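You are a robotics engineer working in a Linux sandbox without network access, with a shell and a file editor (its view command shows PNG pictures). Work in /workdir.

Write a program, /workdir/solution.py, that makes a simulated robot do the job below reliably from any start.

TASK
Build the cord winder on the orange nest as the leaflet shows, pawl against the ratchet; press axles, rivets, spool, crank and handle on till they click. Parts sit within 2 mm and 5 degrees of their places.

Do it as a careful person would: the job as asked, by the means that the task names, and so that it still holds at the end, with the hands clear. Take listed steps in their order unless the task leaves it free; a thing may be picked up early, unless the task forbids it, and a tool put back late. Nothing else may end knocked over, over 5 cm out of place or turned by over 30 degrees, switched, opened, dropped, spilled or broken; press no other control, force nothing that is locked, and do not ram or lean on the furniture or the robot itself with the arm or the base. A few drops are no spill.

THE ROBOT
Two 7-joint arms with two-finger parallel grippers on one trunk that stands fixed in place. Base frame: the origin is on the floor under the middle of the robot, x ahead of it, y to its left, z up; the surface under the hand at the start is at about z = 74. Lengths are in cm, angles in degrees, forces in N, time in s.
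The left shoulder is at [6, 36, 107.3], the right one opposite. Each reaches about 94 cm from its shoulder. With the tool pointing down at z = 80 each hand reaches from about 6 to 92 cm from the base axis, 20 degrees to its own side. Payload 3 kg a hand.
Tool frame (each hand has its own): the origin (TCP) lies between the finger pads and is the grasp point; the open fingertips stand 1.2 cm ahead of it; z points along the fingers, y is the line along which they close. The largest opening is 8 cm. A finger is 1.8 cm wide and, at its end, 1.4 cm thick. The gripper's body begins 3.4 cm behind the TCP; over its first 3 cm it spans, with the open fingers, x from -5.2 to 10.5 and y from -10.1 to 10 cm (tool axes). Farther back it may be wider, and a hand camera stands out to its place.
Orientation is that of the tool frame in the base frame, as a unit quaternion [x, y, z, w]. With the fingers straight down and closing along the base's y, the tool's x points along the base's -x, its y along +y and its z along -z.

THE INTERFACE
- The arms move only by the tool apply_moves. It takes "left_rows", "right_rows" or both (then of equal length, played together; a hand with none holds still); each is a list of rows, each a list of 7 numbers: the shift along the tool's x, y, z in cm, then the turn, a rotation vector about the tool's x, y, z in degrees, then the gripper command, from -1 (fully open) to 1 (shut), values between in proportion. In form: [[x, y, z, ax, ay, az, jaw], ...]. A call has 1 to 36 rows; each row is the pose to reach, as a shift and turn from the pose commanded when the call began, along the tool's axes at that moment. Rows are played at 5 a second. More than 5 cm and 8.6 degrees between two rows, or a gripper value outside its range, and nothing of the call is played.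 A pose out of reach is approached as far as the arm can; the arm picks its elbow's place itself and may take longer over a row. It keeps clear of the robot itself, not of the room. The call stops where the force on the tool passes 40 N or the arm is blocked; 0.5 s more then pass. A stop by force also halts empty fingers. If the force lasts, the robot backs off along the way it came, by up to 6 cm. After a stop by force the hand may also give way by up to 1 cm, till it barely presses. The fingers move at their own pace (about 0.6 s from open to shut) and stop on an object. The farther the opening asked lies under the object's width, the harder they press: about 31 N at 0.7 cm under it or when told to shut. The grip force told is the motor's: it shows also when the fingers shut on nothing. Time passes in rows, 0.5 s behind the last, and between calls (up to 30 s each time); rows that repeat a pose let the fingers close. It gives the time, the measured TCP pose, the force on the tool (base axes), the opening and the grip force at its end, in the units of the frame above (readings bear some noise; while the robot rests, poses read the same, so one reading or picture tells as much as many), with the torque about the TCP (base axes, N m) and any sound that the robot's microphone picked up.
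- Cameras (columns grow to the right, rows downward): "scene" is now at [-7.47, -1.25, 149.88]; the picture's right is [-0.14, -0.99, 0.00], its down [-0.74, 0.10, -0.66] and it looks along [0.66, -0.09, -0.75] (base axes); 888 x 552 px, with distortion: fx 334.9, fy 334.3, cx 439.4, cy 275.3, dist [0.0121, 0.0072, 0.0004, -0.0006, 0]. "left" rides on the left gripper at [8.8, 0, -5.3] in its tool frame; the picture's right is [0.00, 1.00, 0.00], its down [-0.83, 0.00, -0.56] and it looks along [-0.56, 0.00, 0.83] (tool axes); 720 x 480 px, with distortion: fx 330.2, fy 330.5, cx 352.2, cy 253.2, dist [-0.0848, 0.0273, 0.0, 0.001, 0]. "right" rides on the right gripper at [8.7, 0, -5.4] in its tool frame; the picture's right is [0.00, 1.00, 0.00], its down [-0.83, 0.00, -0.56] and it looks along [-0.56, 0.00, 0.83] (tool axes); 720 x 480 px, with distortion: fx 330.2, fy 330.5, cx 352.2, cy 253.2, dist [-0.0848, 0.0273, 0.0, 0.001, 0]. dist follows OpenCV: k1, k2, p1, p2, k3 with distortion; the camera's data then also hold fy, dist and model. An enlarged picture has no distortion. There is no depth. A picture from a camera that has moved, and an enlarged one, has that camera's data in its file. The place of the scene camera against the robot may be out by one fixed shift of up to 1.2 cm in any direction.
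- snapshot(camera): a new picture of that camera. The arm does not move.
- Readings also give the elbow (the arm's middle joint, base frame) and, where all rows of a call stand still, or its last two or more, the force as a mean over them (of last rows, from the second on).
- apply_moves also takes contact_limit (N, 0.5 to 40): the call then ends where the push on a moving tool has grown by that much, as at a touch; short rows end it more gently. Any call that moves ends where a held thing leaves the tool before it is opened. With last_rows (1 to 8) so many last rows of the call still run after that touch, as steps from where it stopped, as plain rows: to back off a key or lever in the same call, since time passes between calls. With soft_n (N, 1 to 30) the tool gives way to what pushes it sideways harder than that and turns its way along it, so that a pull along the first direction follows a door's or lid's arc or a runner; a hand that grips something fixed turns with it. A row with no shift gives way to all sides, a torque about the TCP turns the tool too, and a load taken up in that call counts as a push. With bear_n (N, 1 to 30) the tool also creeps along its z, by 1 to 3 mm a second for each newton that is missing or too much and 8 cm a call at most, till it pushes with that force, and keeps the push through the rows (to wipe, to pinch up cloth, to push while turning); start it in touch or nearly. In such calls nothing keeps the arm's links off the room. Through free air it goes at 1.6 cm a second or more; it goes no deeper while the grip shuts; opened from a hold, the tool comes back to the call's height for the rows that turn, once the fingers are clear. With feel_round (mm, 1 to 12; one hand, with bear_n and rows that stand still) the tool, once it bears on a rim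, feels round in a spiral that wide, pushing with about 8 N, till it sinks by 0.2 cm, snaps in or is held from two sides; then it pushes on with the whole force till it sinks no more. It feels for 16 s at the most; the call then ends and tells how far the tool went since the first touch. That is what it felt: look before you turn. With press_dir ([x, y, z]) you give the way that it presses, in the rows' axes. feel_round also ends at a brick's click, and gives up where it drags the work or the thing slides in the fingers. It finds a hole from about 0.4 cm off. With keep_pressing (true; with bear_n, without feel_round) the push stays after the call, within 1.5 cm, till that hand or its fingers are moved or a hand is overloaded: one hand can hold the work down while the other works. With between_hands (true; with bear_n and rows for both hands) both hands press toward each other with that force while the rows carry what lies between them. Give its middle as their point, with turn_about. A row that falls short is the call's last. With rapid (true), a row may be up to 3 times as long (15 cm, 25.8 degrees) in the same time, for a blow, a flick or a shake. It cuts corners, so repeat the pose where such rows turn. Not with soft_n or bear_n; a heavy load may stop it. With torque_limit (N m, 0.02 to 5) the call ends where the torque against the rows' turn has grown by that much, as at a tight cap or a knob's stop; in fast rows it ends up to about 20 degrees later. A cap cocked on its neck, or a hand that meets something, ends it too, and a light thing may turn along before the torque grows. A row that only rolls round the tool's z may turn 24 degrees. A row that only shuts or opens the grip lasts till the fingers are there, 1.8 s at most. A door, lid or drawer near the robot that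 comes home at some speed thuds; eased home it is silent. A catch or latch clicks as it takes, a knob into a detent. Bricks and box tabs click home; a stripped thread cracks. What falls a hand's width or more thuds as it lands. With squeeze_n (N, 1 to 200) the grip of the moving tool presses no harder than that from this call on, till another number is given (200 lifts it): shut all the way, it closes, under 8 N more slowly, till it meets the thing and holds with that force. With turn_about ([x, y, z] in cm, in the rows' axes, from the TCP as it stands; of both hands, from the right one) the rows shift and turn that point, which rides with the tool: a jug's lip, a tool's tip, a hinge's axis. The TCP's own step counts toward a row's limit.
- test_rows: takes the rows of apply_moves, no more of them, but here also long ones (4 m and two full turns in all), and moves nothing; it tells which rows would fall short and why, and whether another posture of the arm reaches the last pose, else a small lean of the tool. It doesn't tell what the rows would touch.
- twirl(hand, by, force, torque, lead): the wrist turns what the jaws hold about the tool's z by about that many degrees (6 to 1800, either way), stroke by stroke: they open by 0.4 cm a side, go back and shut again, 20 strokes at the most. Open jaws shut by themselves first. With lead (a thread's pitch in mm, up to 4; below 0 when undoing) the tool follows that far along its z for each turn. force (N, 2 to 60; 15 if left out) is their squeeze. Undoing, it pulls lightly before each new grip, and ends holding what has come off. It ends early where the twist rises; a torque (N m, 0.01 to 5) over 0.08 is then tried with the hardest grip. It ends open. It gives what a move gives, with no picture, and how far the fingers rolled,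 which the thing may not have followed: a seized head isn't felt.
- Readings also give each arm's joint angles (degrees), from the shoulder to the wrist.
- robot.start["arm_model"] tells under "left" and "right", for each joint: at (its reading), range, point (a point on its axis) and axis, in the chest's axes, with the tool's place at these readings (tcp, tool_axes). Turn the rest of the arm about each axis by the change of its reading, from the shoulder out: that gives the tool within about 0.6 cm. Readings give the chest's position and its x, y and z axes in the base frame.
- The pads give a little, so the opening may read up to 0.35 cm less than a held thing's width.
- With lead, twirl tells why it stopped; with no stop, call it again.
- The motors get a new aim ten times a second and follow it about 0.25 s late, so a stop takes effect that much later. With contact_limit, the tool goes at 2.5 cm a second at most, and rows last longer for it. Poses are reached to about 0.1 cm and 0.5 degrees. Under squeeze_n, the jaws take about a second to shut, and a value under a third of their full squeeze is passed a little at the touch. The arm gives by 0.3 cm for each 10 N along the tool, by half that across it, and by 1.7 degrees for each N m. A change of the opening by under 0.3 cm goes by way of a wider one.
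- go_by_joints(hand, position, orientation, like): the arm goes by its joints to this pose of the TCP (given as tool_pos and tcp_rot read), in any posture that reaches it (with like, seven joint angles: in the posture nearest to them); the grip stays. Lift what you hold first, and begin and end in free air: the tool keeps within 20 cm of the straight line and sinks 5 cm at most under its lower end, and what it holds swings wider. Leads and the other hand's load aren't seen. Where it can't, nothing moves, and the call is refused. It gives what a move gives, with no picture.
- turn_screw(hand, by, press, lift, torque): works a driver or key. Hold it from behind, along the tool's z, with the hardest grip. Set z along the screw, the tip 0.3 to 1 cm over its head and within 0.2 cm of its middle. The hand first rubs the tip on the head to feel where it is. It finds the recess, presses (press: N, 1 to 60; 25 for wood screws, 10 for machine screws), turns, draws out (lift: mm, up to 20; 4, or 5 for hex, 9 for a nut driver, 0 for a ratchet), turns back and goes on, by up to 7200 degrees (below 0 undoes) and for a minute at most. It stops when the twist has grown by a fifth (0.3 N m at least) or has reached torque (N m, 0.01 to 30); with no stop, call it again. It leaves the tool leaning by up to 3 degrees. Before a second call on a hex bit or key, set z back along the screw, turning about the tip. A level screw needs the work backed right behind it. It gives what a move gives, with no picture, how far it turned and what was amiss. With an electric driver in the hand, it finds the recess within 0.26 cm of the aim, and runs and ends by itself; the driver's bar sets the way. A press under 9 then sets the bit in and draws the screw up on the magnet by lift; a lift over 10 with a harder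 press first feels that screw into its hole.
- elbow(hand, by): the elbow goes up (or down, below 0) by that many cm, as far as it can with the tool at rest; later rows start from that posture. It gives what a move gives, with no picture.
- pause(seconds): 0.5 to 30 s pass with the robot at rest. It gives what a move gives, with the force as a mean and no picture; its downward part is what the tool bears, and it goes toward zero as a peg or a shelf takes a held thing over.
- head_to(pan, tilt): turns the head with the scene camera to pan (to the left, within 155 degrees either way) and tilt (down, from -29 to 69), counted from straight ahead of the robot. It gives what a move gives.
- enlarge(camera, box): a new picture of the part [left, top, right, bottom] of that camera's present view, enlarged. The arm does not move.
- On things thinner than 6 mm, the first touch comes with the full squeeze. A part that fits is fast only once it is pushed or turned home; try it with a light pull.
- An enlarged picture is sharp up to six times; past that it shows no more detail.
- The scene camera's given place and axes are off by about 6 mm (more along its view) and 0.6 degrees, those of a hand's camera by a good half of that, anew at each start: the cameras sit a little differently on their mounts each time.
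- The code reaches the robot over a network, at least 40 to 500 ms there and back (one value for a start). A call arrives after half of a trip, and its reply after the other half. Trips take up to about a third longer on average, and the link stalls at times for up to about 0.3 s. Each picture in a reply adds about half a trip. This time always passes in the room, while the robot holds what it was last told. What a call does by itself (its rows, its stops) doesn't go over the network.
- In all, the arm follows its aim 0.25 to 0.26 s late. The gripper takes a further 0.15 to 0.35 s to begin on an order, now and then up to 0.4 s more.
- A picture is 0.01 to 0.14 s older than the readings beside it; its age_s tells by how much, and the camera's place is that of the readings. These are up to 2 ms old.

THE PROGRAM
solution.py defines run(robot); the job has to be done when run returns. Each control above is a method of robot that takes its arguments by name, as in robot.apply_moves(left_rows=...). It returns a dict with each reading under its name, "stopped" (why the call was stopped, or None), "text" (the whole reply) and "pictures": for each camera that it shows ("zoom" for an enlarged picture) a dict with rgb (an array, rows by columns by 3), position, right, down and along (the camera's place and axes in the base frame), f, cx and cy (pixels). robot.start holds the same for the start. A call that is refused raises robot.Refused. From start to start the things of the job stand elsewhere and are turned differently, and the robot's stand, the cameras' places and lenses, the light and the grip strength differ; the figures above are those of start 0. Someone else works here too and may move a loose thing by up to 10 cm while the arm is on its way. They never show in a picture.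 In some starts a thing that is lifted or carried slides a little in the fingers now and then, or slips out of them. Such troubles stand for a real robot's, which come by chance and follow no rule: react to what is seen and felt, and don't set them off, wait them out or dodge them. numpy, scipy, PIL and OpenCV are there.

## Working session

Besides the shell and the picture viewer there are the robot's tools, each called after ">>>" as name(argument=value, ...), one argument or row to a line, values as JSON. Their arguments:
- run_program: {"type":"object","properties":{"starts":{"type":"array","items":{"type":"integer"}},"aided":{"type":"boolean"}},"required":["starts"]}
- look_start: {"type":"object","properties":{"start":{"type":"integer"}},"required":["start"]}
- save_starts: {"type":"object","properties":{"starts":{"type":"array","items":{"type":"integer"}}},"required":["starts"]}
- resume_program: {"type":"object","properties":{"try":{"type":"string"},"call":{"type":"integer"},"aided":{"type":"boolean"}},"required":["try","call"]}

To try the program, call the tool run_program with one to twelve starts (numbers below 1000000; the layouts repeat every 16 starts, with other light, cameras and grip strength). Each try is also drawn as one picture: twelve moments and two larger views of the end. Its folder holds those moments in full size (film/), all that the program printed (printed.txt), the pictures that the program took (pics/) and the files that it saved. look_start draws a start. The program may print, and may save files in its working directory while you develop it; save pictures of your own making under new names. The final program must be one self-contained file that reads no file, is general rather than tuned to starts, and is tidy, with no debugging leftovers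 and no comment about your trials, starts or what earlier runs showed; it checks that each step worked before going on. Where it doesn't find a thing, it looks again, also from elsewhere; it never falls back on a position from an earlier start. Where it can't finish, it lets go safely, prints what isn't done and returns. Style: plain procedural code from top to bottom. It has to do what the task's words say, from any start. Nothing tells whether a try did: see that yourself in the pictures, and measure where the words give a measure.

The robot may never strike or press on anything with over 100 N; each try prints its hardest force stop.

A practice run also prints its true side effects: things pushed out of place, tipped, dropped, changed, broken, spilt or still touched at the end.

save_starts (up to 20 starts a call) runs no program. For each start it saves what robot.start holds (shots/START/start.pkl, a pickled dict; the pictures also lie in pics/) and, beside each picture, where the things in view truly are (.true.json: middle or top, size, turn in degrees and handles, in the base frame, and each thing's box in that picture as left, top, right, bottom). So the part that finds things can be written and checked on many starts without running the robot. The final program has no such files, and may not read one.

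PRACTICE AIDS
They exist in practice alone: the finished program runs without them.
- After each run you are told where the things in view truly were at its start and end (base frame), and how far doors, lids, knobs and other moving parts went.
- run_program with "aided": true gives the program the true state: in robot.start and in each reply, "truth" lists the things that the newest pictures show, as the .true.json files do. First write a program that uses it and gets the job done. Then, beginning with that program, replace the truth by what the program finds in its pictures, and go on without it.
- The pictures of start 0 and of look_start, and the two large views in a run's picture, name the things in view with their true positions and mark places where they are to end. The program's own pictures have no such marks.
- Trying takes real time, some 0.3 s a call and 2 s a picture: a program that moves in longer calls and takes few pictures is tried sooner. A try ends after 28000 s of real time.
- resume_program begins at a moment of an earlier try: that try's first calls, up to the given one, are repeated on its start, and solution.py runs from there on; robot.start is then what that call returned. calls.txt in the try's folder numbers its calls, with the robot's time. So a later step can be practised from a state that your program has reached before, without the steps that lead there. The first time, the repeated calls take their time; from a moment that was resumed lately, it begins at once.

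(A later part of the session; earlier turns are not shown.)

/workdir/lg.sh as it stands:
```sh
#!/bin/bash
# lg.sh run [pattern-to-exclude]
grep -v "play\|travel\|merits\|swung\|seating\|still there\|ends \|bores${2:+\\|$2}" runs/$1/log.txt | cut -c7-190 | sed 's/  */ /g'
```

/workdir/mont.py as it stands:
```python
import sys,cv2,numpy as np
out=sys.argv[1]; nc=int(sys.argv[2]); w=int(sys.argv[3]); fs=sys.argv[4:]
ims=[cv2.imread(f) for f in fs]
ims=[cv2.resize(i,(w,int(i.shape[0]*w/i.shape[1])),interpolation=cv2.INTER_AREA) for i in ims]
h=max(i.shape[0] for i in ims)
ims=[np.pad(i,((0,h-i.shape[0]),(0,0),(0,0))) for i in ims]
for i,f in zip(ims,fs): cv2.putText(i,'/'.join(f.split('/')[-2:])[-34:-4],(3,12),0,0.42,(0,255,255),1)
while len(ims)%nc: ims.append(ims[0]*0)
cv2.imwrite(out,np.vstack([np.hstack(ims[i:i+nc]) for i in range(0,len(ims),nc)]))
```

>>> run_program(
  starts=[18,35,37,39,40,30],
  aided=true,
)

```text
start 18: the program ran to its end; ended at 930 s after 528 calls; force stops 0; side effects: none; picture: runs/026_start18/film.png
truly, at the start (base frame, cm): white gear case middle [81.6, 10.4, 75.7], turned -80.0 degrees; clear gear cover middle [82.8, -11.1, 75.3], turned -91.0 degrees; blue drive gear middle [77.5, -28.4, 75.8], turned 3.0 degrees; green idler gear middle [47.6, -1.5, 74.6], turned 2.0 degrees; yellow ratchet gear middle [69.7, -24.9, 77.0], turned -119.0 degrees; long black pawl middle [69.9, 26.7, 75.9], turned 27.0 degrees; brass spacer middle [49.6, 5.2, 74.4], turned 135.0 degrees; brass spacer middle [52.9, -7.6, 74.4], turned 3.0 degrees; steel axle middle [50.0, 26.2, 75.7], turned 10.0 degrees; steel axle middle [57.4, 1.4, 75.7], turned -7.0 degrees; steel axle middle [56.1, 10.5, 75.7], turned 115.0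 degrees; steel axle middle [79.9, 25.8, 75.7], turned -81.0 degrees; black push rivet middle [60.4, -10.7, 74.9], turned 154.0 degrees; black push rivet middle [56.4, 4.7, 74.9], turned 4.0 degrees; black push rivet middle [87.4, 32.8, 74.9], turned -176.0 degrees; black push rivet middle [46.4, 3.6, 74.9], turned 83.0 degrees
truly, at the end (base frame, cm): white gear case middle [79.7, 5.7, 75.7], turned -80.0 degrees; clear gear cover middle [82.8, -11.1, 75.3], turned -91.0 degrees; blue drive gear middle [77.5, -28.4, 75.8], turned 3.0 degrees; green idler gear middle [47.6, -1.5, 74.6], turned 2.0 degrees; yellow ratchet gear middle [69.7, -24.9, 77.0], turned -119.0 degrees; long black pawl middle [69.9, 26.7, 75.9], turned 27.0 degrees; brass spacer middle [49.6, 5.2, 74.4], turned 135.0 degrees; brass spacer middle [52.9, -7.6, 74.4], turned 3.0 degrees; steel axle middle [50.0, 26.2, 75.7], turned 10.0 degrees; steel axle middle [57.4, 1.4, 75.7], turned -7.0 degrees; steel axle middle [56.1, 10.5, 75.7], turned 115.0 degrees; steel axle middle [79.9, 25.8, 75.7], turned -81.0 degrees; black push rivet middle [60.4, -10.7, 74.9], turned 154.0 degrees; black push rivet middle [56.4, 4.7, 74.9], turned 4.0 degrees; black push rivet middle [87.4, 32.8, 74.9], turned -176.0 degrees; black push rivet middle [46.4, 3.6, 74.9], turned 83.0 degrees
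Traceback (most recent call last):
  File "solution.py", line 2254, in guarded
    f()
    ~^^
  File "solution.py", line 2267, in main
    install(*step)
    ~~~~~~~^^^^^^^
  File "solution.py", line 2131, in install
    raise Trouble(next((str(trouble) for trouble in troubles[::-1] if trouble), f"the {kind} is lost or does not go in"))
<run_path>.Trouble: the case is lost or does not go in

start 35: the program ran to its end; ended at 2933 s after 1520 calls; force stops 0; side effects: none; picture: runs/026_start35/film.png
truly, at the start (base frame, cm): white gear case middle [75.1, 7.0, 75.7], turned -91.0 degrees; clear gear cover middle [73.1, -17.9, 75.3], turned -81.0 degrees; blue drive gear middle [49.2, -2.8, 75.8], turned -63.0 degrees; green idler gear middle [60.8, -1.8, 75.8], turned 25.0 degrees; yellow ratchet gear middle [58.1, -15.5, 76.5], turned -3.0 degrees; long black pawl middle [65.2, 20.0, 75.9], turned 102.0 degrees; brass spacer middle [57.0, -8.7, 75.6], turned -15.0 degrees; brass spacer middle [47.0, -17.1, 74.4], turned -168.0 degrees; steel axle middle [77.4, 17.4, 75.7], turned -16.0 degrees; steel axle middle [48.6, 32.8, 75.7], turned 93.0 degrees; steel axle middle [38.7, 18.2, 75.7], turned -6.0 degrees; steel axle middle [63.7, 8.2, 75.7], turned -113.0 degrees; black push rivet middle [77.7, 30.7, 74.9], turned 31.0 degrees; black push rivet middle [71.7, 22.5, 74.9], turned -136.0 degrees; black push rivet middle [49.9, 13.2, 74.9], turned 115.0 degrees; black push rivet middle [68.5, -2.2, 74.9], turned -80.0 degrees
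truly, at the end (base frame, cm): white gear case middle [59.0, -3.5, 76.9], turned -90.0 degrees; clear gear cover middle [59.0, -3.5, 77.6], turned -90.0 degrees; blue drive gear middle [59.0, 0.9, 78.2], turned -45.0 degrees; green idler gear middle [59.0, -2.3, 77.0], turned 36.0 degrees; yellow ratchet gear middle [59.1, -5.4, 78.2], turned -91.0 degrees; long black pawl middle [59.1, -7.7, 77.0], turned -89.0 degrees; brass spacer middle [59.0, -2.3, 78.1], turned 76.0 degrees; brass spacer middle [58.2, -8.2, 78.1], turned -153.0 degrees; steel axle middle [59.0, -2.3, 77.3], turned -91.0 degrees; steel axle middle [58.2, -8.1, 77.3], turned 47.0 degrees; steel axle middle [59.0, 0.9, 77.3], turned -110.0 degrees; black push rivet middle [57.2, -10.5, 78.9], turned -104.0 degrees; black push rivet middle [57.1, 3.5, 78.9], turned 180.0 degrees; black push rivet middle [60.9, -10.5, 78.9], turned 40.0 degrees; black push rivet middle [60.9, 3.5, 78.9], turned -61.0 degrees; spool of red cord middle [59.1, -5.4, 80.3], turned 42.0 degrees
ceback (most recent call last):
  File "solution.py", line 2254, in guarded
    f()
    ~^^
  File "solution.py", line 2267, in main
    install(*step)
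    ~~~~~~~^^^^^^^
  File "solution.py", line 2131, in install
    raise Trouble(next((str(trouble) for trouble in troubles[::-1] if trouble), f"the {kind} is lost or does not go in"))
<run_path>.Trouble: the handle cannot be gripped where it lies

start 37: the program ran to its end; ended at 2265 s after 1519 calls; force stops 0; side effects: none; picture: runs/026_start37/film.png
truly, at the start (base frame, cm): white gear case middle [81.0, 21.7, 75.7], turned -87.0 degrees; clear gear cover middle [78.6, -26.6, 75.3], turned 87.0 degrees; blue drive gear middle [56.9, -9.8, 75.8], turned 113.0 degrees; green idler gear middle [52.3, -2.8, 74.6], turned 96.0 degrees; yellow ratchet gear middle [55.5, -17.6, 75.8], turned 34.0 degrees; long black pawl middle [51.6, 31.0, 74.7], turned -48.0 degrees; brass spacer middle [55.1, 13.2, 74.4], turned -119.0 degrees; brass spacer middle [64.3, 2.0, 75.6], turned -86.0 degrees; steel axle middle [51.8, 10.3, 75.7], turned -159.0 degrees; steel axle middle [72.0, 14.3, 75.7], turned 139.0 degrees; steel axle middle [71.3, 0.1, 74.4], turned 90.0 degrees; steel axle middle [80.2, 35.5, 75.7], turned -7.0 degrees; black push rivet middle [69.8, 11.3, 74.9], turned 166.0 degrees; black push rivet middle [78.8, 2.2, 74.9], turned 14.0 degrees; black push rivet middle [42.9, 16.1, 74.9], turned -163.0 degrees; black push rivet middle [64.0, 35.9, 74.9], turned 145.0 degrees
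truly, at the end (base frame, cm): white gear case middle [64.0, 1.6, 76.9], turned -90.0 degrees; clear gear cover middle [64.0, 1.6, 77.6], turned -90.0 degrees; blue drive gear middle [64.0, 6.0, 78.2], turned 102.0 degrees; green idler gear middle [64.0, 2.8, 77.0], turned 91.0 degrees; yellow ratchet gear middle [64.0, -0.2, 78.2], turned 87.0 degrees; long black pawl middle [64.0, -2.6, 77.0], turned -89.0 degrees; brass spacer middle [64.0, 2.8, 78.1], turned -89.0 degrees; brass spacer middle [63.2, -3.0, 78.1], turned -116.0 degrees; steel axle middle [64.0, -0.2, 77.3], turned -142.0 degrees; steel axle middle [64.0, 2.8, 77.3], turned 125.0 degrees; steel axle middle [64.0, 6.0, 77.3], turned 166.0 degrees; steel axle middle [63.2, -3.0, 77.3], turned -49.0 degrees; black push rivet middle [65.9, 8.6, 78.8], turned 76.0 degrees; black push rivet middle [65.9, -5.4, 78.9], turned -1.0 degrees; black push rivet middle [62.1, 8.6, 78.9], turned -131.0 degrees; black push rivet middle [62.1, -5.4, 78.9], turned 175.0 degrees
ALL DONE

start 39: the program ran to its end; ended at 2673 s after 1604 calls; force stops 0; side effects: none; picture: runs/026_start39/film.png
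truly, at the start (base frame, cm): white gear case middle [76.5, 8.7, 75.7], turned -87.0 degrees; clear gear cover middle [74.4, -22.1, 75.3], turned -99.0 degrees; blue drive gear middle [57.8, -39.1, 77.0], turned -48.0 degrees; green idler gear middle [59.2, -13.7, 75.8], turned -84.0 degrees; yellow ratchet gear middle [58.8, -6.6, 77.0], turned -3.0 degrees; long black pawl middle [61.1, 25.9, 74.7], turned 95.0 degrees; brass spacer middle [44.5, 21.4, 74.4], turned 139.0 degrees; brass spacer middle [57.3, 13.4, 75.6], turned 8.0 degrees; steel axle middle [76.6, 27.2, 75.7], turned 76.0 degrees; steel axle middle [48.1, -6.4, 75.7], turned 24.0 degrees; steel axle middle [72.2, 10.8, 74.9], turned 95.0 degrees; steel axle middle [59.0, 2.4, 75.7], turned -72.0 degrees; black push rivet middle [63.2, 4.2, 74.9], turned -37.0 degrees; black push rivet middle [52.4, -3.6, 74.9], turned 107.0 degrees; black push rivet middle [48.7, -13.9, 74.9], turned 68.0 degrees; black push rivet middle [65.3, -5.2, 74.9], turned 110.0 degrees
truly, at the end (base frame, cm): white gear case middle [59.0, -8.4, 76.9], turned -90.0 degrees; clear gear cover middle [74.4, -22.1, 75.3], turned -99.0 degrees; blue drive gear middle [59.0, -4.0, 78.2], turned -18.0 degrees; green idler gear middle [48.0, 2.1, 74.6], turned -30.0 degrees; yellow ratchet gear middle [59.0, -10.2, 78.2], turned 90.0 degrees; long black pawl middle [44.9, -4.6, 74.5], turned -89.0 degrees; brass spacer middle [44.5, 21.4, 74.4], turned 139.0 degrees; brass spacer middle [57.3, 13.4, 75.6], turned 8.0 degrees; steel axle middle [58.2, -13.0, 77.3], turned 16.0 degrees; steel axle middle [59.0, -7.2, 77.3], turned 11.0 degrees; steel axle middle [59.0, -10.2, 77.3], turned -1.0 degrees; steel axle middle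 [59.0, -4.0, 77.3], turned -53.0 degrees; black push rivet middle [63.2, 4.2, 74.9], turned -37.0 degrees; black push rivet middle [52.4, -3.6, 74.9], turned 107.0 degrees; black push rivet middle [48.7, -13.9, 74.9], turned 68.0 degrees; black push rivet middle [65.3, -5.2, 74.9], turned 110.0 degrees
Traceback (most recent call last):
  File "solution.py", line 2254, in guarded
    f()
    ~^^
  File "solution.py", line 2267, in main
    install(*step)
    ~~~~~~~^^^^^^^
  File "solution.py", line 2131, in install
    raise Trouble(next((str(trouble) for trouble in troubles[::-1] if trouble), f"the {kind} is lost or does not go in"))
<run_path>.Trouble: the pawl slipped out of the fingers

start 40: the program ran to its end; ended at 2881 s after 1704 calls; force stops 0; side effects: none; picture: runs/026_start40/film.png
truly, at the start (base frame, cm): white gear case middle [81.0, 6.5, 75.7], turned -90.0 degrees; clear gear cover middle [80.9, -13.3, 75.3], turned -97.0 degrees; blue drive gear middle [61.3, -5.5, 77.0], turned -45.0 degrees; green idler gear middle [85.4, -39.7, 74.6], turned -20.0 degrees; yellow ratchet gear middle [73.4, -11.6, 75.8], turned 4.0 degrees; long black pawl middle [69.0, 16.8, 75.9], turned -56.0 degrees; brass spacer middle [82.1, 26.7, 74.4], turned -179.0 degrees; brass spacer middle [57.0, 7.4, 74.4], turned -120.0 degrees; steel axle middle [51.5, 7.2, 75.7], turned -155.0 degrees; steel axle middle [64.4, -15.3, 74.8], turned -134.0 degrees; steel axle middle [86.6, 22.4, 75.7], turned 109.0 degrees; steel axle middle [50.5, -12.4, 75.7], turned -142.0 degrees; black push rivet middle [69.8, 7.2, 74.9], turned 12.0 degrees; black push rivet middle [76.3, 23.7, 74.9], turned -39.0 degrees; black push rivet middle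 [50.2, 1.7, 74.9], turned -25.0 degrees; black push rivet middle [60.0, 29.5, 74.9], turned 53.0 degrees
truly, at the end (base frame, cm): white gear case middle [64.0, -3.5, 76.9], turned -90.0 degrees; clear gear cover middle [64.0, -3.5, 77.6], turned -90.0 degrees; blue drive gear middle [64.0, 0.9, 78.3], turned 17.0 degrees; green idler gear middle [64.0, -2.3, 77.0], turned 63.0 degrees; yellow ratchet gear middle [64.0, -5.3, 78.2], turned 110.0 degrees; long black pawl middle [64.1, -7.8, 77.0], turned -94.0 degrees; brass spacer middle [63.2, -8.1, 78.1], turned 131.0 degrees; brass spacer middle [64.0, -2.3, 78.1], turned -149.0 degrees; steel axle middle [64.0, 0.9, 77.3], turned -169.0 degrees; steel axle middle [64.0, -2.3, 77.3], turned -150.0 degrees; steel axle middle [63.2, -8.1, 77.3], turned 35.0 degrees; steel axle middle [64.0, -5.3, 77.3], turned -145.0 degrees; black push rivet middle [65.9, 3.5, 78.9], turned 56.0 degrees; black push rivet middle [62.1, 3.5, 78.9], turned -86.0 degrees; black push rivet middle [65.9, -10.5, 78.9], turned -39.0 degrees; black push rivet middle [62.1, -10.5, 78.9], turned 97.0 degrees
ALL DONE

start 30: the program ran to its end; ended at 2530 s after 1601 calls; force stops 0; side effects: none; picture: runs/026_start30/film.png
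truly, at the start (base frame, cm): white gear case middle [77.1, 10.7, 75.7], turned -90.0 degrees; clear gear cover middle [76.0, -13.0, 75.3], turned -100.0 degrees; blue drive gear middle [58.2, 4.4, 77.0], turned 139.0 degrees; green idler gear middle [63.8, 19.4, 75.8], turned -151.0 degrees; yellow ratchet gear middle [49.6, -2.9, 75.8], turned -169.0 degrees; long black pawl middle [56.6, 24.4, 75.9], turned -158.0 degrees; brass spacer middle [59.8, 28.7, 75.6], turned -146.0 degrees; brass spacer middle [51.3, 12.0, 74.4], turned 95.0 degrees; steel axle middle [73.3, 33.0, 75.7], turned -101.0 degrees; steel axle middle [72.4, 21.8, 74.4], turned 69.0 degrees; steel axle middle [39.6, 3.9, 75.7], turned -154.0 degrees; steel axle middle [66.3, 12.5, 75.7], turned -45.0 degrees; black push rivet middle [60.9, 13.3, 74.9], turned 87.0 degrees; black push rivet middle [52.5, 6.8, 74.9], turned 11.0 degrees; black push rivet middle [66.7, 36.4, 74.9], turned -16.0 degrees; black push rivet middle [70.3, 10.3, 74.9], turned -146.0 degrees
truly, at the end (base frame, cm): white gear case middle [59.0, 1.6, 76.9], turned -90.0 degrees; clear gear cover middle [59.0, 1.6, 77.6], turned -90.0 degrees; blue drive gear middle [58.9, 6.0, 78.2], turned 109.0 degrees; green idler gear middle [59.0, 2.8, 77.0], turned 132.0 degrees; yellow ratchet gear middle [59.0, -0.2, 78.2], turned -89.0 degrees; long black pawl middle [59.0, -2.6, 77.0], turned -89.0 degrees; brass spacer middle [58.2, -3.0, 78.1], turned -133.0 degrees; brass spacer middle [59.0, 2.8, 78.1], turned 79.0 degrees; steel axle middle [58.2, -3.0, 77.3], turned -145.0 degrees; steel axle middle [59.0, -0.2, 77.3], turned 45.0 degrees; steel axle middle [59.0, 2.8, 77.3], turned -156.0 degrees; steel axle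 middle [59.0, 6.0, 77.3], turned -29.0 degrees; black push rivet middle [60.9, 8.6, 78.9], turned 87.0 degrees; black push rivet middle [60.9, -5.4, 78.9], turned -34.0 degrees; black push rivet middle [57.1, -5.4, 78.9], turned 29.0 degrees; black push rivet middle [57.1, 8.6, 78.9], turned -147.0 degrees
ALL DONE
```

```bash
cd /workdir
./lg.sh 026_start18 "sink\|press\|RSS\|CASE\|CHECKP\|calib\|MOUNTED" | cut -c1-200 | head -50
```

```text
 73 v19] nest [64.02099015 1.49014483 75.21888439] -89.97778413930781
 135 v35] FOUND case 0.99 spool 0.90 blue 0.96 green 0.89 yellow 0.99 handle 0.96 spacer 0.93 spacer 0.92 cover 0.89 crank 0.93 pawl 0.92 rivet 0.90 rivet 0.89 rivet 0.88 rivet 0.87 a
 179 v38] LOCATE spool 0.86 [ 66.92 -10.1 75.13] 1 
 179 v38] PICK spool right cost 0.45 w 4.4 lean 1 tip [-0. 0. 0.35]
 207 v40] IN HAND spool score 0.86 moved(tool) [ 0.086 0.043 -0.175] [-1.1 4.1 1.2] 
 207 v40] SET DOWN spool 0.42 [39.6 1. 75.5]
 240 v43] LOCATE case 0.95 [81.59 10.4 74.02] 0 TRUTH d [-0.01 0. 0.02] tilt 0.0/0 yaw -79.8/-80.0
 240 v43] PICK case left cost 1.26 w 1.0 lean 0 tip [-7. -1.9 1.35]
 260 v47] LOCATE case 0.3 [82.27 11.3 74.02] 0 TRUTH d [2.57 5.6 0.02] tilt 0.0/0 yaw 9.9/-80.0
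 324 v63] FOUND case MISSING spool 0.98 blue 0.96 green 0.89 yellow 0.99 handle 0.97 spacer 0.91 spacer 0.94 cover 0.64 crank 0.94 pawl 0.95 rivet 0.92 rivet 0.91 rivet 0.89 rivet 0.8
 418 v79] FOUND case MISSING spool 0.99 blue 0.95 green 0.90 yellow 0.99 handle 0.96 spacer 0.92 spacer 0.92 cover 0.61 crank 0.93 pawl 0.92 rivet 0.93 rivet 0.90 rivet 0.87 rivet 0.8
 511 v95] FOUND case MISSING spool 0.98 blue 0.97 green 0.89 yellow 0.99 handle 0.96 spacer 0.93 spacer 0.92 cover 0.63 crank 0.94 pawl 0.93 rivet 0.90 rivet 0.90 rivet 0.89 rivet 0.8
 608 v111] FOUND case MISSING spool 0.98 blue 0.96 green 0.89 yellow 0.99 handle 0.97 spacer 0.94 spacer 0.92 cover 0.63 crank 0.94 pawl 0.95 rivet 0.91 rivet 0.90 rivet 0.89 rivet 0.
 702 v127] FOUND case MISSING spool 0.98 blue 0.95 green 0.89 yellow 0.99 handle 0.96 spacer 0.92 spacer 0.93 cover 0.61 crank 0.93 pawl 0.92 rivet 0.80 rivet 0.90 rivet 0.93 rivet 0.
 796 v143] FOUND case MISSING spool 0.98 blue 0.96 green 0.89 yellow 0.99 handle 0.96 spacer 0.93 spacer 0.92 cover 0.63 crank 0.94 pawl 0.92 rivet 0.90 rivet 0.89 rivet 0.89 rivet 0.
 893 v159] FOUND case MISSING spool 0.98 blue 0.96 green 0.87 yellow 0.99 handle 0.96 spacer 0.94 spacer 0.91 cover 0.64 crank 0.94 pawl 0.95 rivet 0.86 rivet 0.91 rivet 0.91 rivet 0.
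 893 v159] Traceback (most recent call last):
 "solution.py", line 2254, in guarded
)
^
 "solution.py", line 2267, in main
stall(*step)
~~~~~^^^^^^^
 "solution.py", line 2131, in install
ise Trouble(next((str(trouble) for trouble in troubles[::-1] if trouble), f"the {kind} is lost or does not go in"))
ath>.Trouble: the case is lost or does not go in
```

View /workdir/runs/026_start37/film.png

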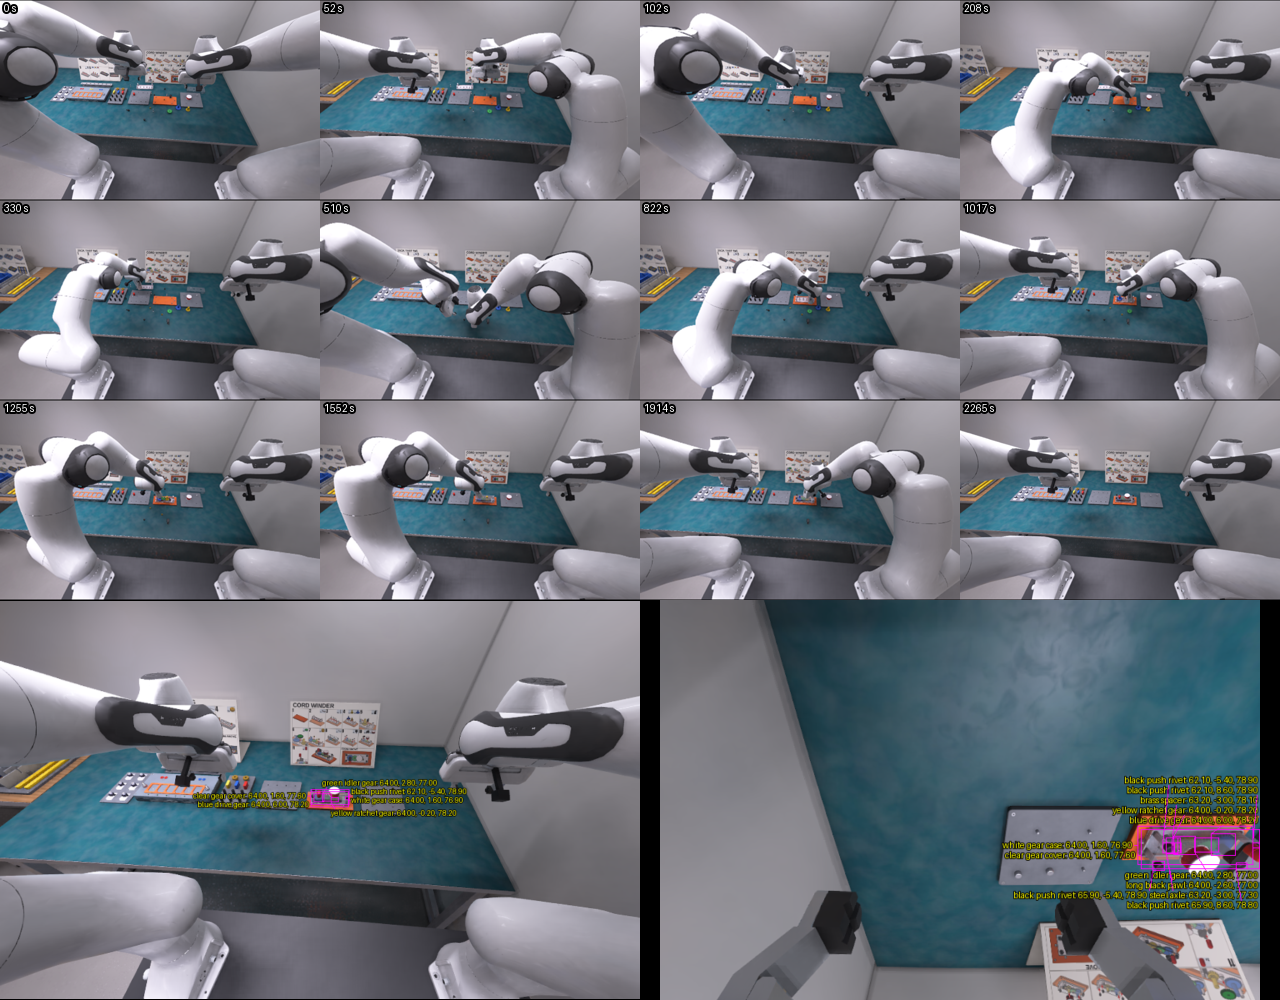

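```bash
cd /workdir && python3 mont.py pics/a.png 3 640 $(for s in 37 40 30 35; do ls runs/026_start$s/pics/*zoom.png | sort -t/ -k4 -n | tail -3; done); for s in 37 40 30; do echo == $s; ./lg.sh 026_start$s "sink\|RSS\|CASE\|CHECKP\|calib\|FOUND\|LOCATE" | cut -c1-170 | awk '/cover/{f=1} f' ; done
```

```text
== 37
 1464 v155] PICK cover right cost 0.97 w 5.8 lean 0 tip [-0. 0. 1.45]
 1501 v158] IN HAND cover score 0.94 moved(tool) [ 0.038 -0.022 0.059] [0. 0. 0.] TRUTH d [ 0.01 -0.03 0.08] tilt 0.3/0 yaw -65.1/-65.0
 1534 v158] LOWER cover -0.03 False
 1534 v158] MOUNTED cover -0.03 True
 1556 v161] SITS cover [-0.02 -0.04 -0.06] -0.0 agree 0.74 crisp 0.91 TRUTH d [ 0.01 -0.01 -0.06] tilt 0.0/0 yaw -90.1/-90.0
 1569 v164] PICK rivet left cost 2.32 w 1.28 lean 0 tip [0. 0. 1.25]
 1596 v167] IN HAND rivet score 0.94 moved(tool) [-0.023 -0. 0.021] [0. 0. 0.] TRUTH d [-0.07 -0.03 -0. ] tilt 0.5/1 yaw 179.8/76.0
 1618 v167] press 16 [65.98 8.52 80.31] [-2.28 0.74 12.73] snap
 1623 v167] LOWER rivet -0.07 True
 1623 v167] MOUNTED rivet -0.07 True
 1643 v170] SITS rivet [ 0.05 0.01 -0.03] 1.2 agree 0.90 crisp 0.95 TRUTH d [ 0. -0.04 0.07] tilt 0.0/0 yaw -178.8/76.0
 1658 v173] PICK rivet left cost 2.31 w 1.28 lean 15 tip [0.12 0.2 1.23]
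 1685 v176] IN HAND rivet score 0.95 moved(tool) [ 0.038 -0. -0.013] [0. 0. 0.] TRUTH d [-0. 0. -0.] tilt 14.7/15 yaw -150.6/-45.0
 1707 v176] press 16 [65.96 -5.53 80.28] [-2.42 0.77 12.94] snap
 1711 v176] LOWER rivet 0.01 True
 1711 v176] MOUNTED rivet 0.01 True
 1730 v179] SITS rivet [-0.04 0.05 0.03] -1.7 agree 0.90 crisp 0.96 TRUTH d [-0.04 -0.01 0.03] tilt 0.0/1 yaw -107.0/-1.0
 1746 v182] PICK rivet left cost 1.5 w 1.28 lean 0 tip [0. 0. 1.15]
 1773 v185] IN HAND rivet score 0.91 moved(tool) [-0.041 0. -0.006] [0. 0. 0.] TRUTH d [ 0.06 -0.04 -0.02] tilt 0.3/4 yaw -105.0/-178.0
 1791 v185] press 16 [62.2 8.48 80.33] [-3.57 0.75 12.86] snap
 1795 v185] LOWER rivet -0.04 True
 1795 v185] MOUNTED rivet -0.04 True
 1814 v188] SITS rivet [ 0.01 -0.04 -0.03] 0.4 agree 0.91 crisp 0.98 TRUTH d [ 0.01 -0.05 -0.03] tilt 0.0/0 yaw -59.4/-131.0
 1829 v191] PICK rivet left cost 3.57 w 0.44 lean 0 tip [ 0. -0. 0.75]
 1859 v194] IN HAND rivet score 0.93 moved(tool) [0.039 0. 0.002] [0. 0. 0.] TRUTH d [ 0.03 -0.01 0.09] tilt 180.0/179 yaw -90.0/142.0
 1859 v194] HANDOVER rivet 2.24 1.28
 1908 v196] IN HAND rivet score 0.93 moved(tool) [ 0. 0. -0.072] [0. 0. 0.] TRUTH d [-0.01 -0.04 0.05] tilt 0.4/0 yaw 90.3/-140.0
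 1926 v196] press 16 [62.05 -5.49 80.15] [-2.5 -2.5 12.86] snap
 1932 v196] LOWER rivet 0.01 True
 1932 v196] MOUNTED rivet 0.01 True
 1956 v199] SITS rivet [-0.01 -0.02 -0.03] -2.1 agree 0.93 crisp 0.96 TRUTH d [-0.03 -0.04 -0.03] tilt 0.0/1 yaw 42.6/175.0
 1980 v202] PICK crank left cost 1.2 w 2.16 lean 0 tip [0. 0. 0.25]
 2010 v205] IN HAND crank score 0.96 moved(tool) [ 0.014 0.025 -0.078] [-0.8 2.5 0.5] 
 2031 v205] LOWER crank 0.02 True
 2034 v205] MOUNTED crank 0.02 True
 2052 v208] SITS crank [ 0.03 0.05 -0.03] 0.6 agree 0.92 crisp 0.95 
 2074 v211] PICK spool right cost 0.47 w 4.4 lean 0 tip [-0. -0. 0.35]
 2100 v214] IN HAND spool score 0.87 moved(tool) [ 0.116 0.04 -0.119] [ 0.5 4.5 -0. ] 
 2118 v214] press 16 [64.28 -0.19 81.65] [-1.78 -1.79 14.71] 
 2123 v214] LOWER spool 1.15 False
 2132 v214] press 16 [64.47 -0.21 81.62] [-1.73 -1.81 14.61] 
 2136 v214] LOWER spool 1.12 False
 2149 v214] LOWER spool 0.04 True
 2152 v214] MOUNTED spool 0.04 True
 2176 v217] SITS spool [ 0.01 -0.06 -0.1 ] 1.5 agree 0.86 crisp 0.77 
 2189 v220] PICK handle left cost 0.61 w 1.8 lean 0 tip [0. 0. 0.25]
 2215 v223] IN HAND handle score 0.82 moved(tool) [0.026 0. 0.007] [0. 0. 0.] 
 2235 v223] LOWER handle -0.05 True
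 2237 v223] MOUNTED handle -0.05 True
 2257 v226] SITS handle [ 0.05 0.05 -0.11] 3.8 agree 0.84 crisp 0.96 
== 40
 1838 v170] PICK cover right cost 1.71 w 5.8 lean 15 tip [5.94 0. 1.66]
 1874 v173] IN HAND cover score 0.93 moved(tool) [0.09 0.016 0.038] [-0. 0. -0.1] TRUTH d [ 0.03 -0.04 0. ] tilt 15.1/15 yaw -65.1/-65.0
 1874 v173] SET DOWN cover 0.17 [ 45.5 -16.4 76.9]
 1912 v176] PICK cover right cost 0.44 w 5.8 lean 0 tip [-0. 0. 0.45]
 1942 v179] IN HAND cover score 0.95 moved(tool) [-0.025 0.005 0.016] [ 0. -0. -0.3] TRUTH d [ 0. -0.04 0.02] tilt 0.4/0 yaw -64.9/-65.0
 1977 v179] LOWER cover 0.02 False
 1977 v179] MOUNTED cover 0.02 True
 2000 v182] SITS cover [-0.03 0.01 -0.02] 0.0 agree 0.71 crisp 0.87 TRUTH d [-0.05 -0.05 -0.05] tilt 0.0/0 yaw -89.9/-90.0
 2023 v185] PICK rivet left cost 2.05 w 1.28 lean 0 tip [ 0. -0. 1.25]
 2051 v188] IN HAND rivet score 0.9 moved(tool) [ 0.032 -0. 0.021] [0. 0. 0.] TRUTH d [ 0.03 -0.05 0.05] tilt 0.2/3 yaw -45.1/57.0
 2074 v188] press 16 [65.96 3.49 80.31] [-1.67 0.96 12.41] snap
 2078 v188] LOWER rivet -0.03 True
 2078 v188] MOUNTED rivet -0.03 True
 2106 v191] SITS rivet [ 0. 0.04 -0.01] 2.4 agree 0.90 crisp 0.96 TRUTH d [-0.01 -0.02 -0.04] tilt 0.0/1 yaw -42.4/57.0
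 2132 v194] PICK rivet right cost 1.53 w 1.28 lean 0 tip [-0. 0. 1.15]
 2167 v197] IN HAND rivet score 0.96 moved(tool) [ 0.038 -0. 0.003] [0. 0. 0.] TRUTH d [0.05 0.01 0.03] tilt 0.0/0 yaw -90.0/-25.0
 2191 v197] press 16 [ 65.98 -10.38 80.31] [-3.79 -3.07 12.98] snap
 2194 v197] LOWER rivet 0.02 True
 2194 v197] MOUNTED rivet 0.02 True
 2217 v200] SITS rivet [-0.05 0.02 0.02] 0.2 agree 0.91 crisp 0.96 TRUTH d [ 0.02 0.02 -0.01] tilt 0.0/2 yaw -104.7/-39.0
 2239 v203] PICK rivet left cost 1.74 w 1.28 lean 0 tip [0. 0. 1.15]
 2269 v206] IN HAND rivet score 0.96 moved(tool) [-0.053 0. 0.001] [0. 0. 0.] TRUTH d [-0.03 -0.08 0.06] tilt 0.2/1 yaw -179.7/-130.0
 2291 v206] press 16 [62.17 3.47 80.32] [-2.7 1.94 12.06] snap
 2298 v206] LOWER rivet 0.02 True
 2298 v206] MOUNTED rivet 0.02 True
 2325 v209] SITS rivet [ 0.13 -0.01 -0.04] 3.0 agree 0.91 crisp 0.99 TRUTH d [ 0.02 0.01 -0.07] tilt 0.0/0 yaw -132.3/-85.0
 2350 v212] PICK rivet left cost 1.73 w 1.28 lean 0 tip [0. 0. 1.15]
 2381 v215] IN HAND rivet score 0.95 moved(tool) [ 0.011 -0. -0.004] [0. 0. 0.] TRUTH d [-0.01 -0.04 0. ] tilt 0.0/1 yaw -90.0/53.0
 2403 v215] press 16 [ 62.24 -10.59 80.3 ] [-3.59 1.69 13.05] snap
 2412 v215] LOWER rivet 0.02 True
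 2412 v215] MOUNTED rivet 0.02 True
 2440 v218] SITS rivet [ 0.04 -0.01 0.01] -0.8 agree 0.92 crisp 0.96 TRUTH d [-0.02 -0.01 -0.02] tilt 0.0/0 yaw -45.9/97.0
 2458 v221] PICK crank right cost 1.19 w 2.16 lean 0 tip [0. 0. 0.25]
 2494 v224] IN HAND crank score 0.96 moved(tool) [ 0.124 0.069 -0.011] [0.7 1.4 4.8] 
 2517 v224] press 16 [64.15 0.98 81.5 ] [-1.78 -0.78 14.49] 
 2522 v224] LOWER crank 1.03 False
 2533 v224] press 16 [64.38 1.03 81.47] [-1.95 -1.19 14.18] 
 2540 v224] LOWER crank 0.97 False
 2552 v224] LOWER crank -0.02 True
 2554 v224] MOUNTED crank -0.02 True
 2578 v227] SITS crank [ 0.03 -0.19 -0.05] -1.7 agree 0.93 crisp 0.96 
 2595 v230] PICK spool right cost 0.62 w 4.4 lean 0 tip [-0. 0. 0.35]
 2634 v233] IN HAND spool score 0.88 moved(tool) [ 0.083 0.012 -0.023] [3. 2.7 0.8] 
 2656 v233] press 16 [64.17 -5.29 81.62] [-1.85 -1.6 14.36] 
 2663 v233] LOWER spool 1.05 False
 2674 v233] press 16 [64.34 -5.22 81.61] [-3.09 -0.98 14.74] 
 2678 v233] LOWER spool 1.06 False
 2690 v233] press 16 [63.96 -5.34 81.58] [-0.62 -1.96 14.57] 
 2694 v233] LOWER spool 1.04 False
 2707 v233] press 16 [64.27 -5.12 81.62] [-1.44 -2.03 14.92] 
 2714 v233] LOWER spool 1.05 False
 2726 v233] press 16 [63.89 -5.58 80.57] [ 0.17 -1.14 10.18] snap
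 2731 v233] LOWER spool -0.01 True
 2731 v233] MOUNTED spool -0.01 True
 2756 v236] SITS spool [ 0.01 -0.08 -0.08] -0.3 agree 0.88 crisp 0.81 
 2772 v239] PICK handle right cost 0.82 w 1.8 lean 0 tip [-0. -0. 0.25]
 2805 v242] IN HAND handle score 0.95 moved(tool) [ 0.072 -0. -0.015] [ 0. -14.2 0. ] 
 2832 v242] press 16 [60.85 1.17 81.72] [-4.22 0.18 14.02] 
 2835 v242] press 23 [60.82 1.28 81.58] [-5.82 -0.01 22.13] 
 2837 v242] press 30 [60.87 1.37 81.5 ] [-7.71 -1.03 29.15] snap
 2845 v242] LOWER handle -0.31 True
 2847 v242] MOUNTED handle -0.31 True
 2871 v245] SITS handle [-0.01 0.12 -0.14] -1.1 agree 0.83 crisp 0.94 
== 30
 1785 v183] PICK cover right cost 0.66 w 5.8 lean 0 tip [-0. 0. 1.45]
 1815 v186] IN HAND cover score 0.94 moved(tool) [-0.054 0.018 0.002] [-0. 0. -0.1] TRUTH d [-0.05 0.04 0.02] tilt 0.2/0 yaw -65.5/-65.0
 1847 v186] LOWER cover 0.03 False
 1847 v186] MOUNTED cover 0.03 True
 1870 v189] SITS cover [ 0.05 -0.07 -0.06] 0.2 agree 0.69 crisp 0.86 TRUTH d [ 0.03 -0.06 -0.12] tilt 0.0/0 yaw -89.0/-89.0
 1884 v192] PICK rivet left cost 1.52 w 1.28 lean 0 tip [0. 0. 1.15]
 1912 v195] IN HAND rivet score 0.94 moved(tool) [ 0.018 0. -0.007] [0. 0. 0.] TRUTH d [-0.08 -0. -0.03] tilt 0.0/1 yaw -90.0/87.0
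 1933 v195] press 16 [60.84 8.5 80.27] [-1.5 2.24 12.78] snap
 1937 v195] LOWER rivet 0.01 True
 1937 v195] MOUNTED rivet 0.01 True
 1958 v198] SITS rivet [-0. 0.03 -0.04] 2.7 agree 0.90 crisp 0.96 TRUTH d [-0.06 0. -0.1 ] tilt 0.0/0 yaw -86.7/87.0
 1973 v201] PICK rivet left cost 2.16 w 1.28 lean 15 tip [0. 0.23 1.23]
 2001 v204] IN HAND rivet score 0.94 moved(tool) [ 0.008 -0. -0.012] [0. 0. 0.] TRUTH d [0.01 0.05 0.05] tilt 14.9/16 yaw -179.9/-79.0
 2023 v204] press 16 [60.85 -5.43 80.28] [-1.14 2.49 12.87] snap
 2029 v204] LOWER rivet 0.09 True
 2029 v204] MOUNTED rivet 0.09 True
 2050 v207] SITS rivet [-0.02 0.03 -0.03] -1.2 agree 0.91 crisp 0.96 TRUTH d [-0.01 -0. -0.09] tilt 0.0/2 yaw -136.0/-34.0
 2064 v210] PICK rivet left cost 1.55 w 1.28 lean 0 tip [0. 0. 1.15]
 2092 v213] IN HAND rivet score 0.96 moved(tool) [ 0.033 -0. -0.02 ] [0. 0. 0.] TRUTH d [-0. 0.04 -0.06] tilt 0.3/2 yaw -135.1/168.0
 2114 v213] press 16 [57.12 8.47 80.15] [-2.4 2.12 12.63] snap
 2118 v213] LOWER rivet -0.02 True
 2118 v213] MOUNTED rivet -0.02 True
 2138 v216] SITS rivet [-0.01 0.01 -0.05] 1.8 agree 0.91 crisp 0.97 TRUTH d [ 0.01 0.01 -0.11] tilt 0.0/1 yaw -88.2/-147.0
 2155 v219] PICK rivet left cost 1.99 w 1.28 lean 0 tip [0. 0. 1.25]
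 2184 v222] IN HAND rivet score 0.95 moved(tool) [0.04 0. 0.001] [0. 0. 0.] TRUTH d [-0.02 0.05 -0.05] tilt 0.3/2 yaw -89.8/-15.0
 2202 v222] press 16 [57.12 -5.58 80.32] [-3.03 3.2 12.35] snap
 2208 v222] LOWER rivet -0.03 True
 2208 v222] MOUNTED rivet -0.03 True
 2229 v225] SITS rivet [ 0.07 -0.06 -0.04] -0.9 agree 0.93 crisp 0.95 TRUTH d [-0.06 -0.07 -0.1 ] tilt 0.0/1 yaw -45.7/30.0
 2251 v228] PICK crank right cost 1.78 w 2.16 lean 17 tip [-0. -0.06 0.46]
 2281 v231] IN HAND crank score 0.93 moved(tool) [-0.111 -0.005 -0.051] [-0.6 0. -2.3] 
 2307 v231] LOWER crank -0.01 True
 2310 v231] MOUNTED crank -0.01 True
 2335 v234] SITS crank [-0.01 0.1 -0.07] -1.6 agree 0.92 crisp 0.94 
 2360 v237] PICK spool right cost 0.67 w 4.4 lean 0 tip [-0. -0. 0.75]
 2387 v240] IN HAND spool score 0.92 moved(tool) [-0.006 0.04 -0.039] [1. 3.7 0.1] 
 2409 v240] LOWER spool 0.0 True
 2411 v240] MOUNTED spool 0.0 True
 2435 v243] SITS spool [-0.03 -0.07 -0.1 ] -2.4 agree 0.86 crisp 0.78 
 2449 v246] PICK handle left cost 0.58 w 1.8 lean 0 tip [0. 0. 0.25]
 2478 v249] IN HAND handle score 0.82 moved(tool) [ 0.036 -0. -0.042] [0. 0. 0.] 
 2498 v249] LOWER handle -0.1 True
 2501 v249] MOUNTED handle -0.1 True
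 2521 v252] SITS handle [-0.01 -0.01 -0.11] 1.7 agree 0.84 crisp 0.94 
```

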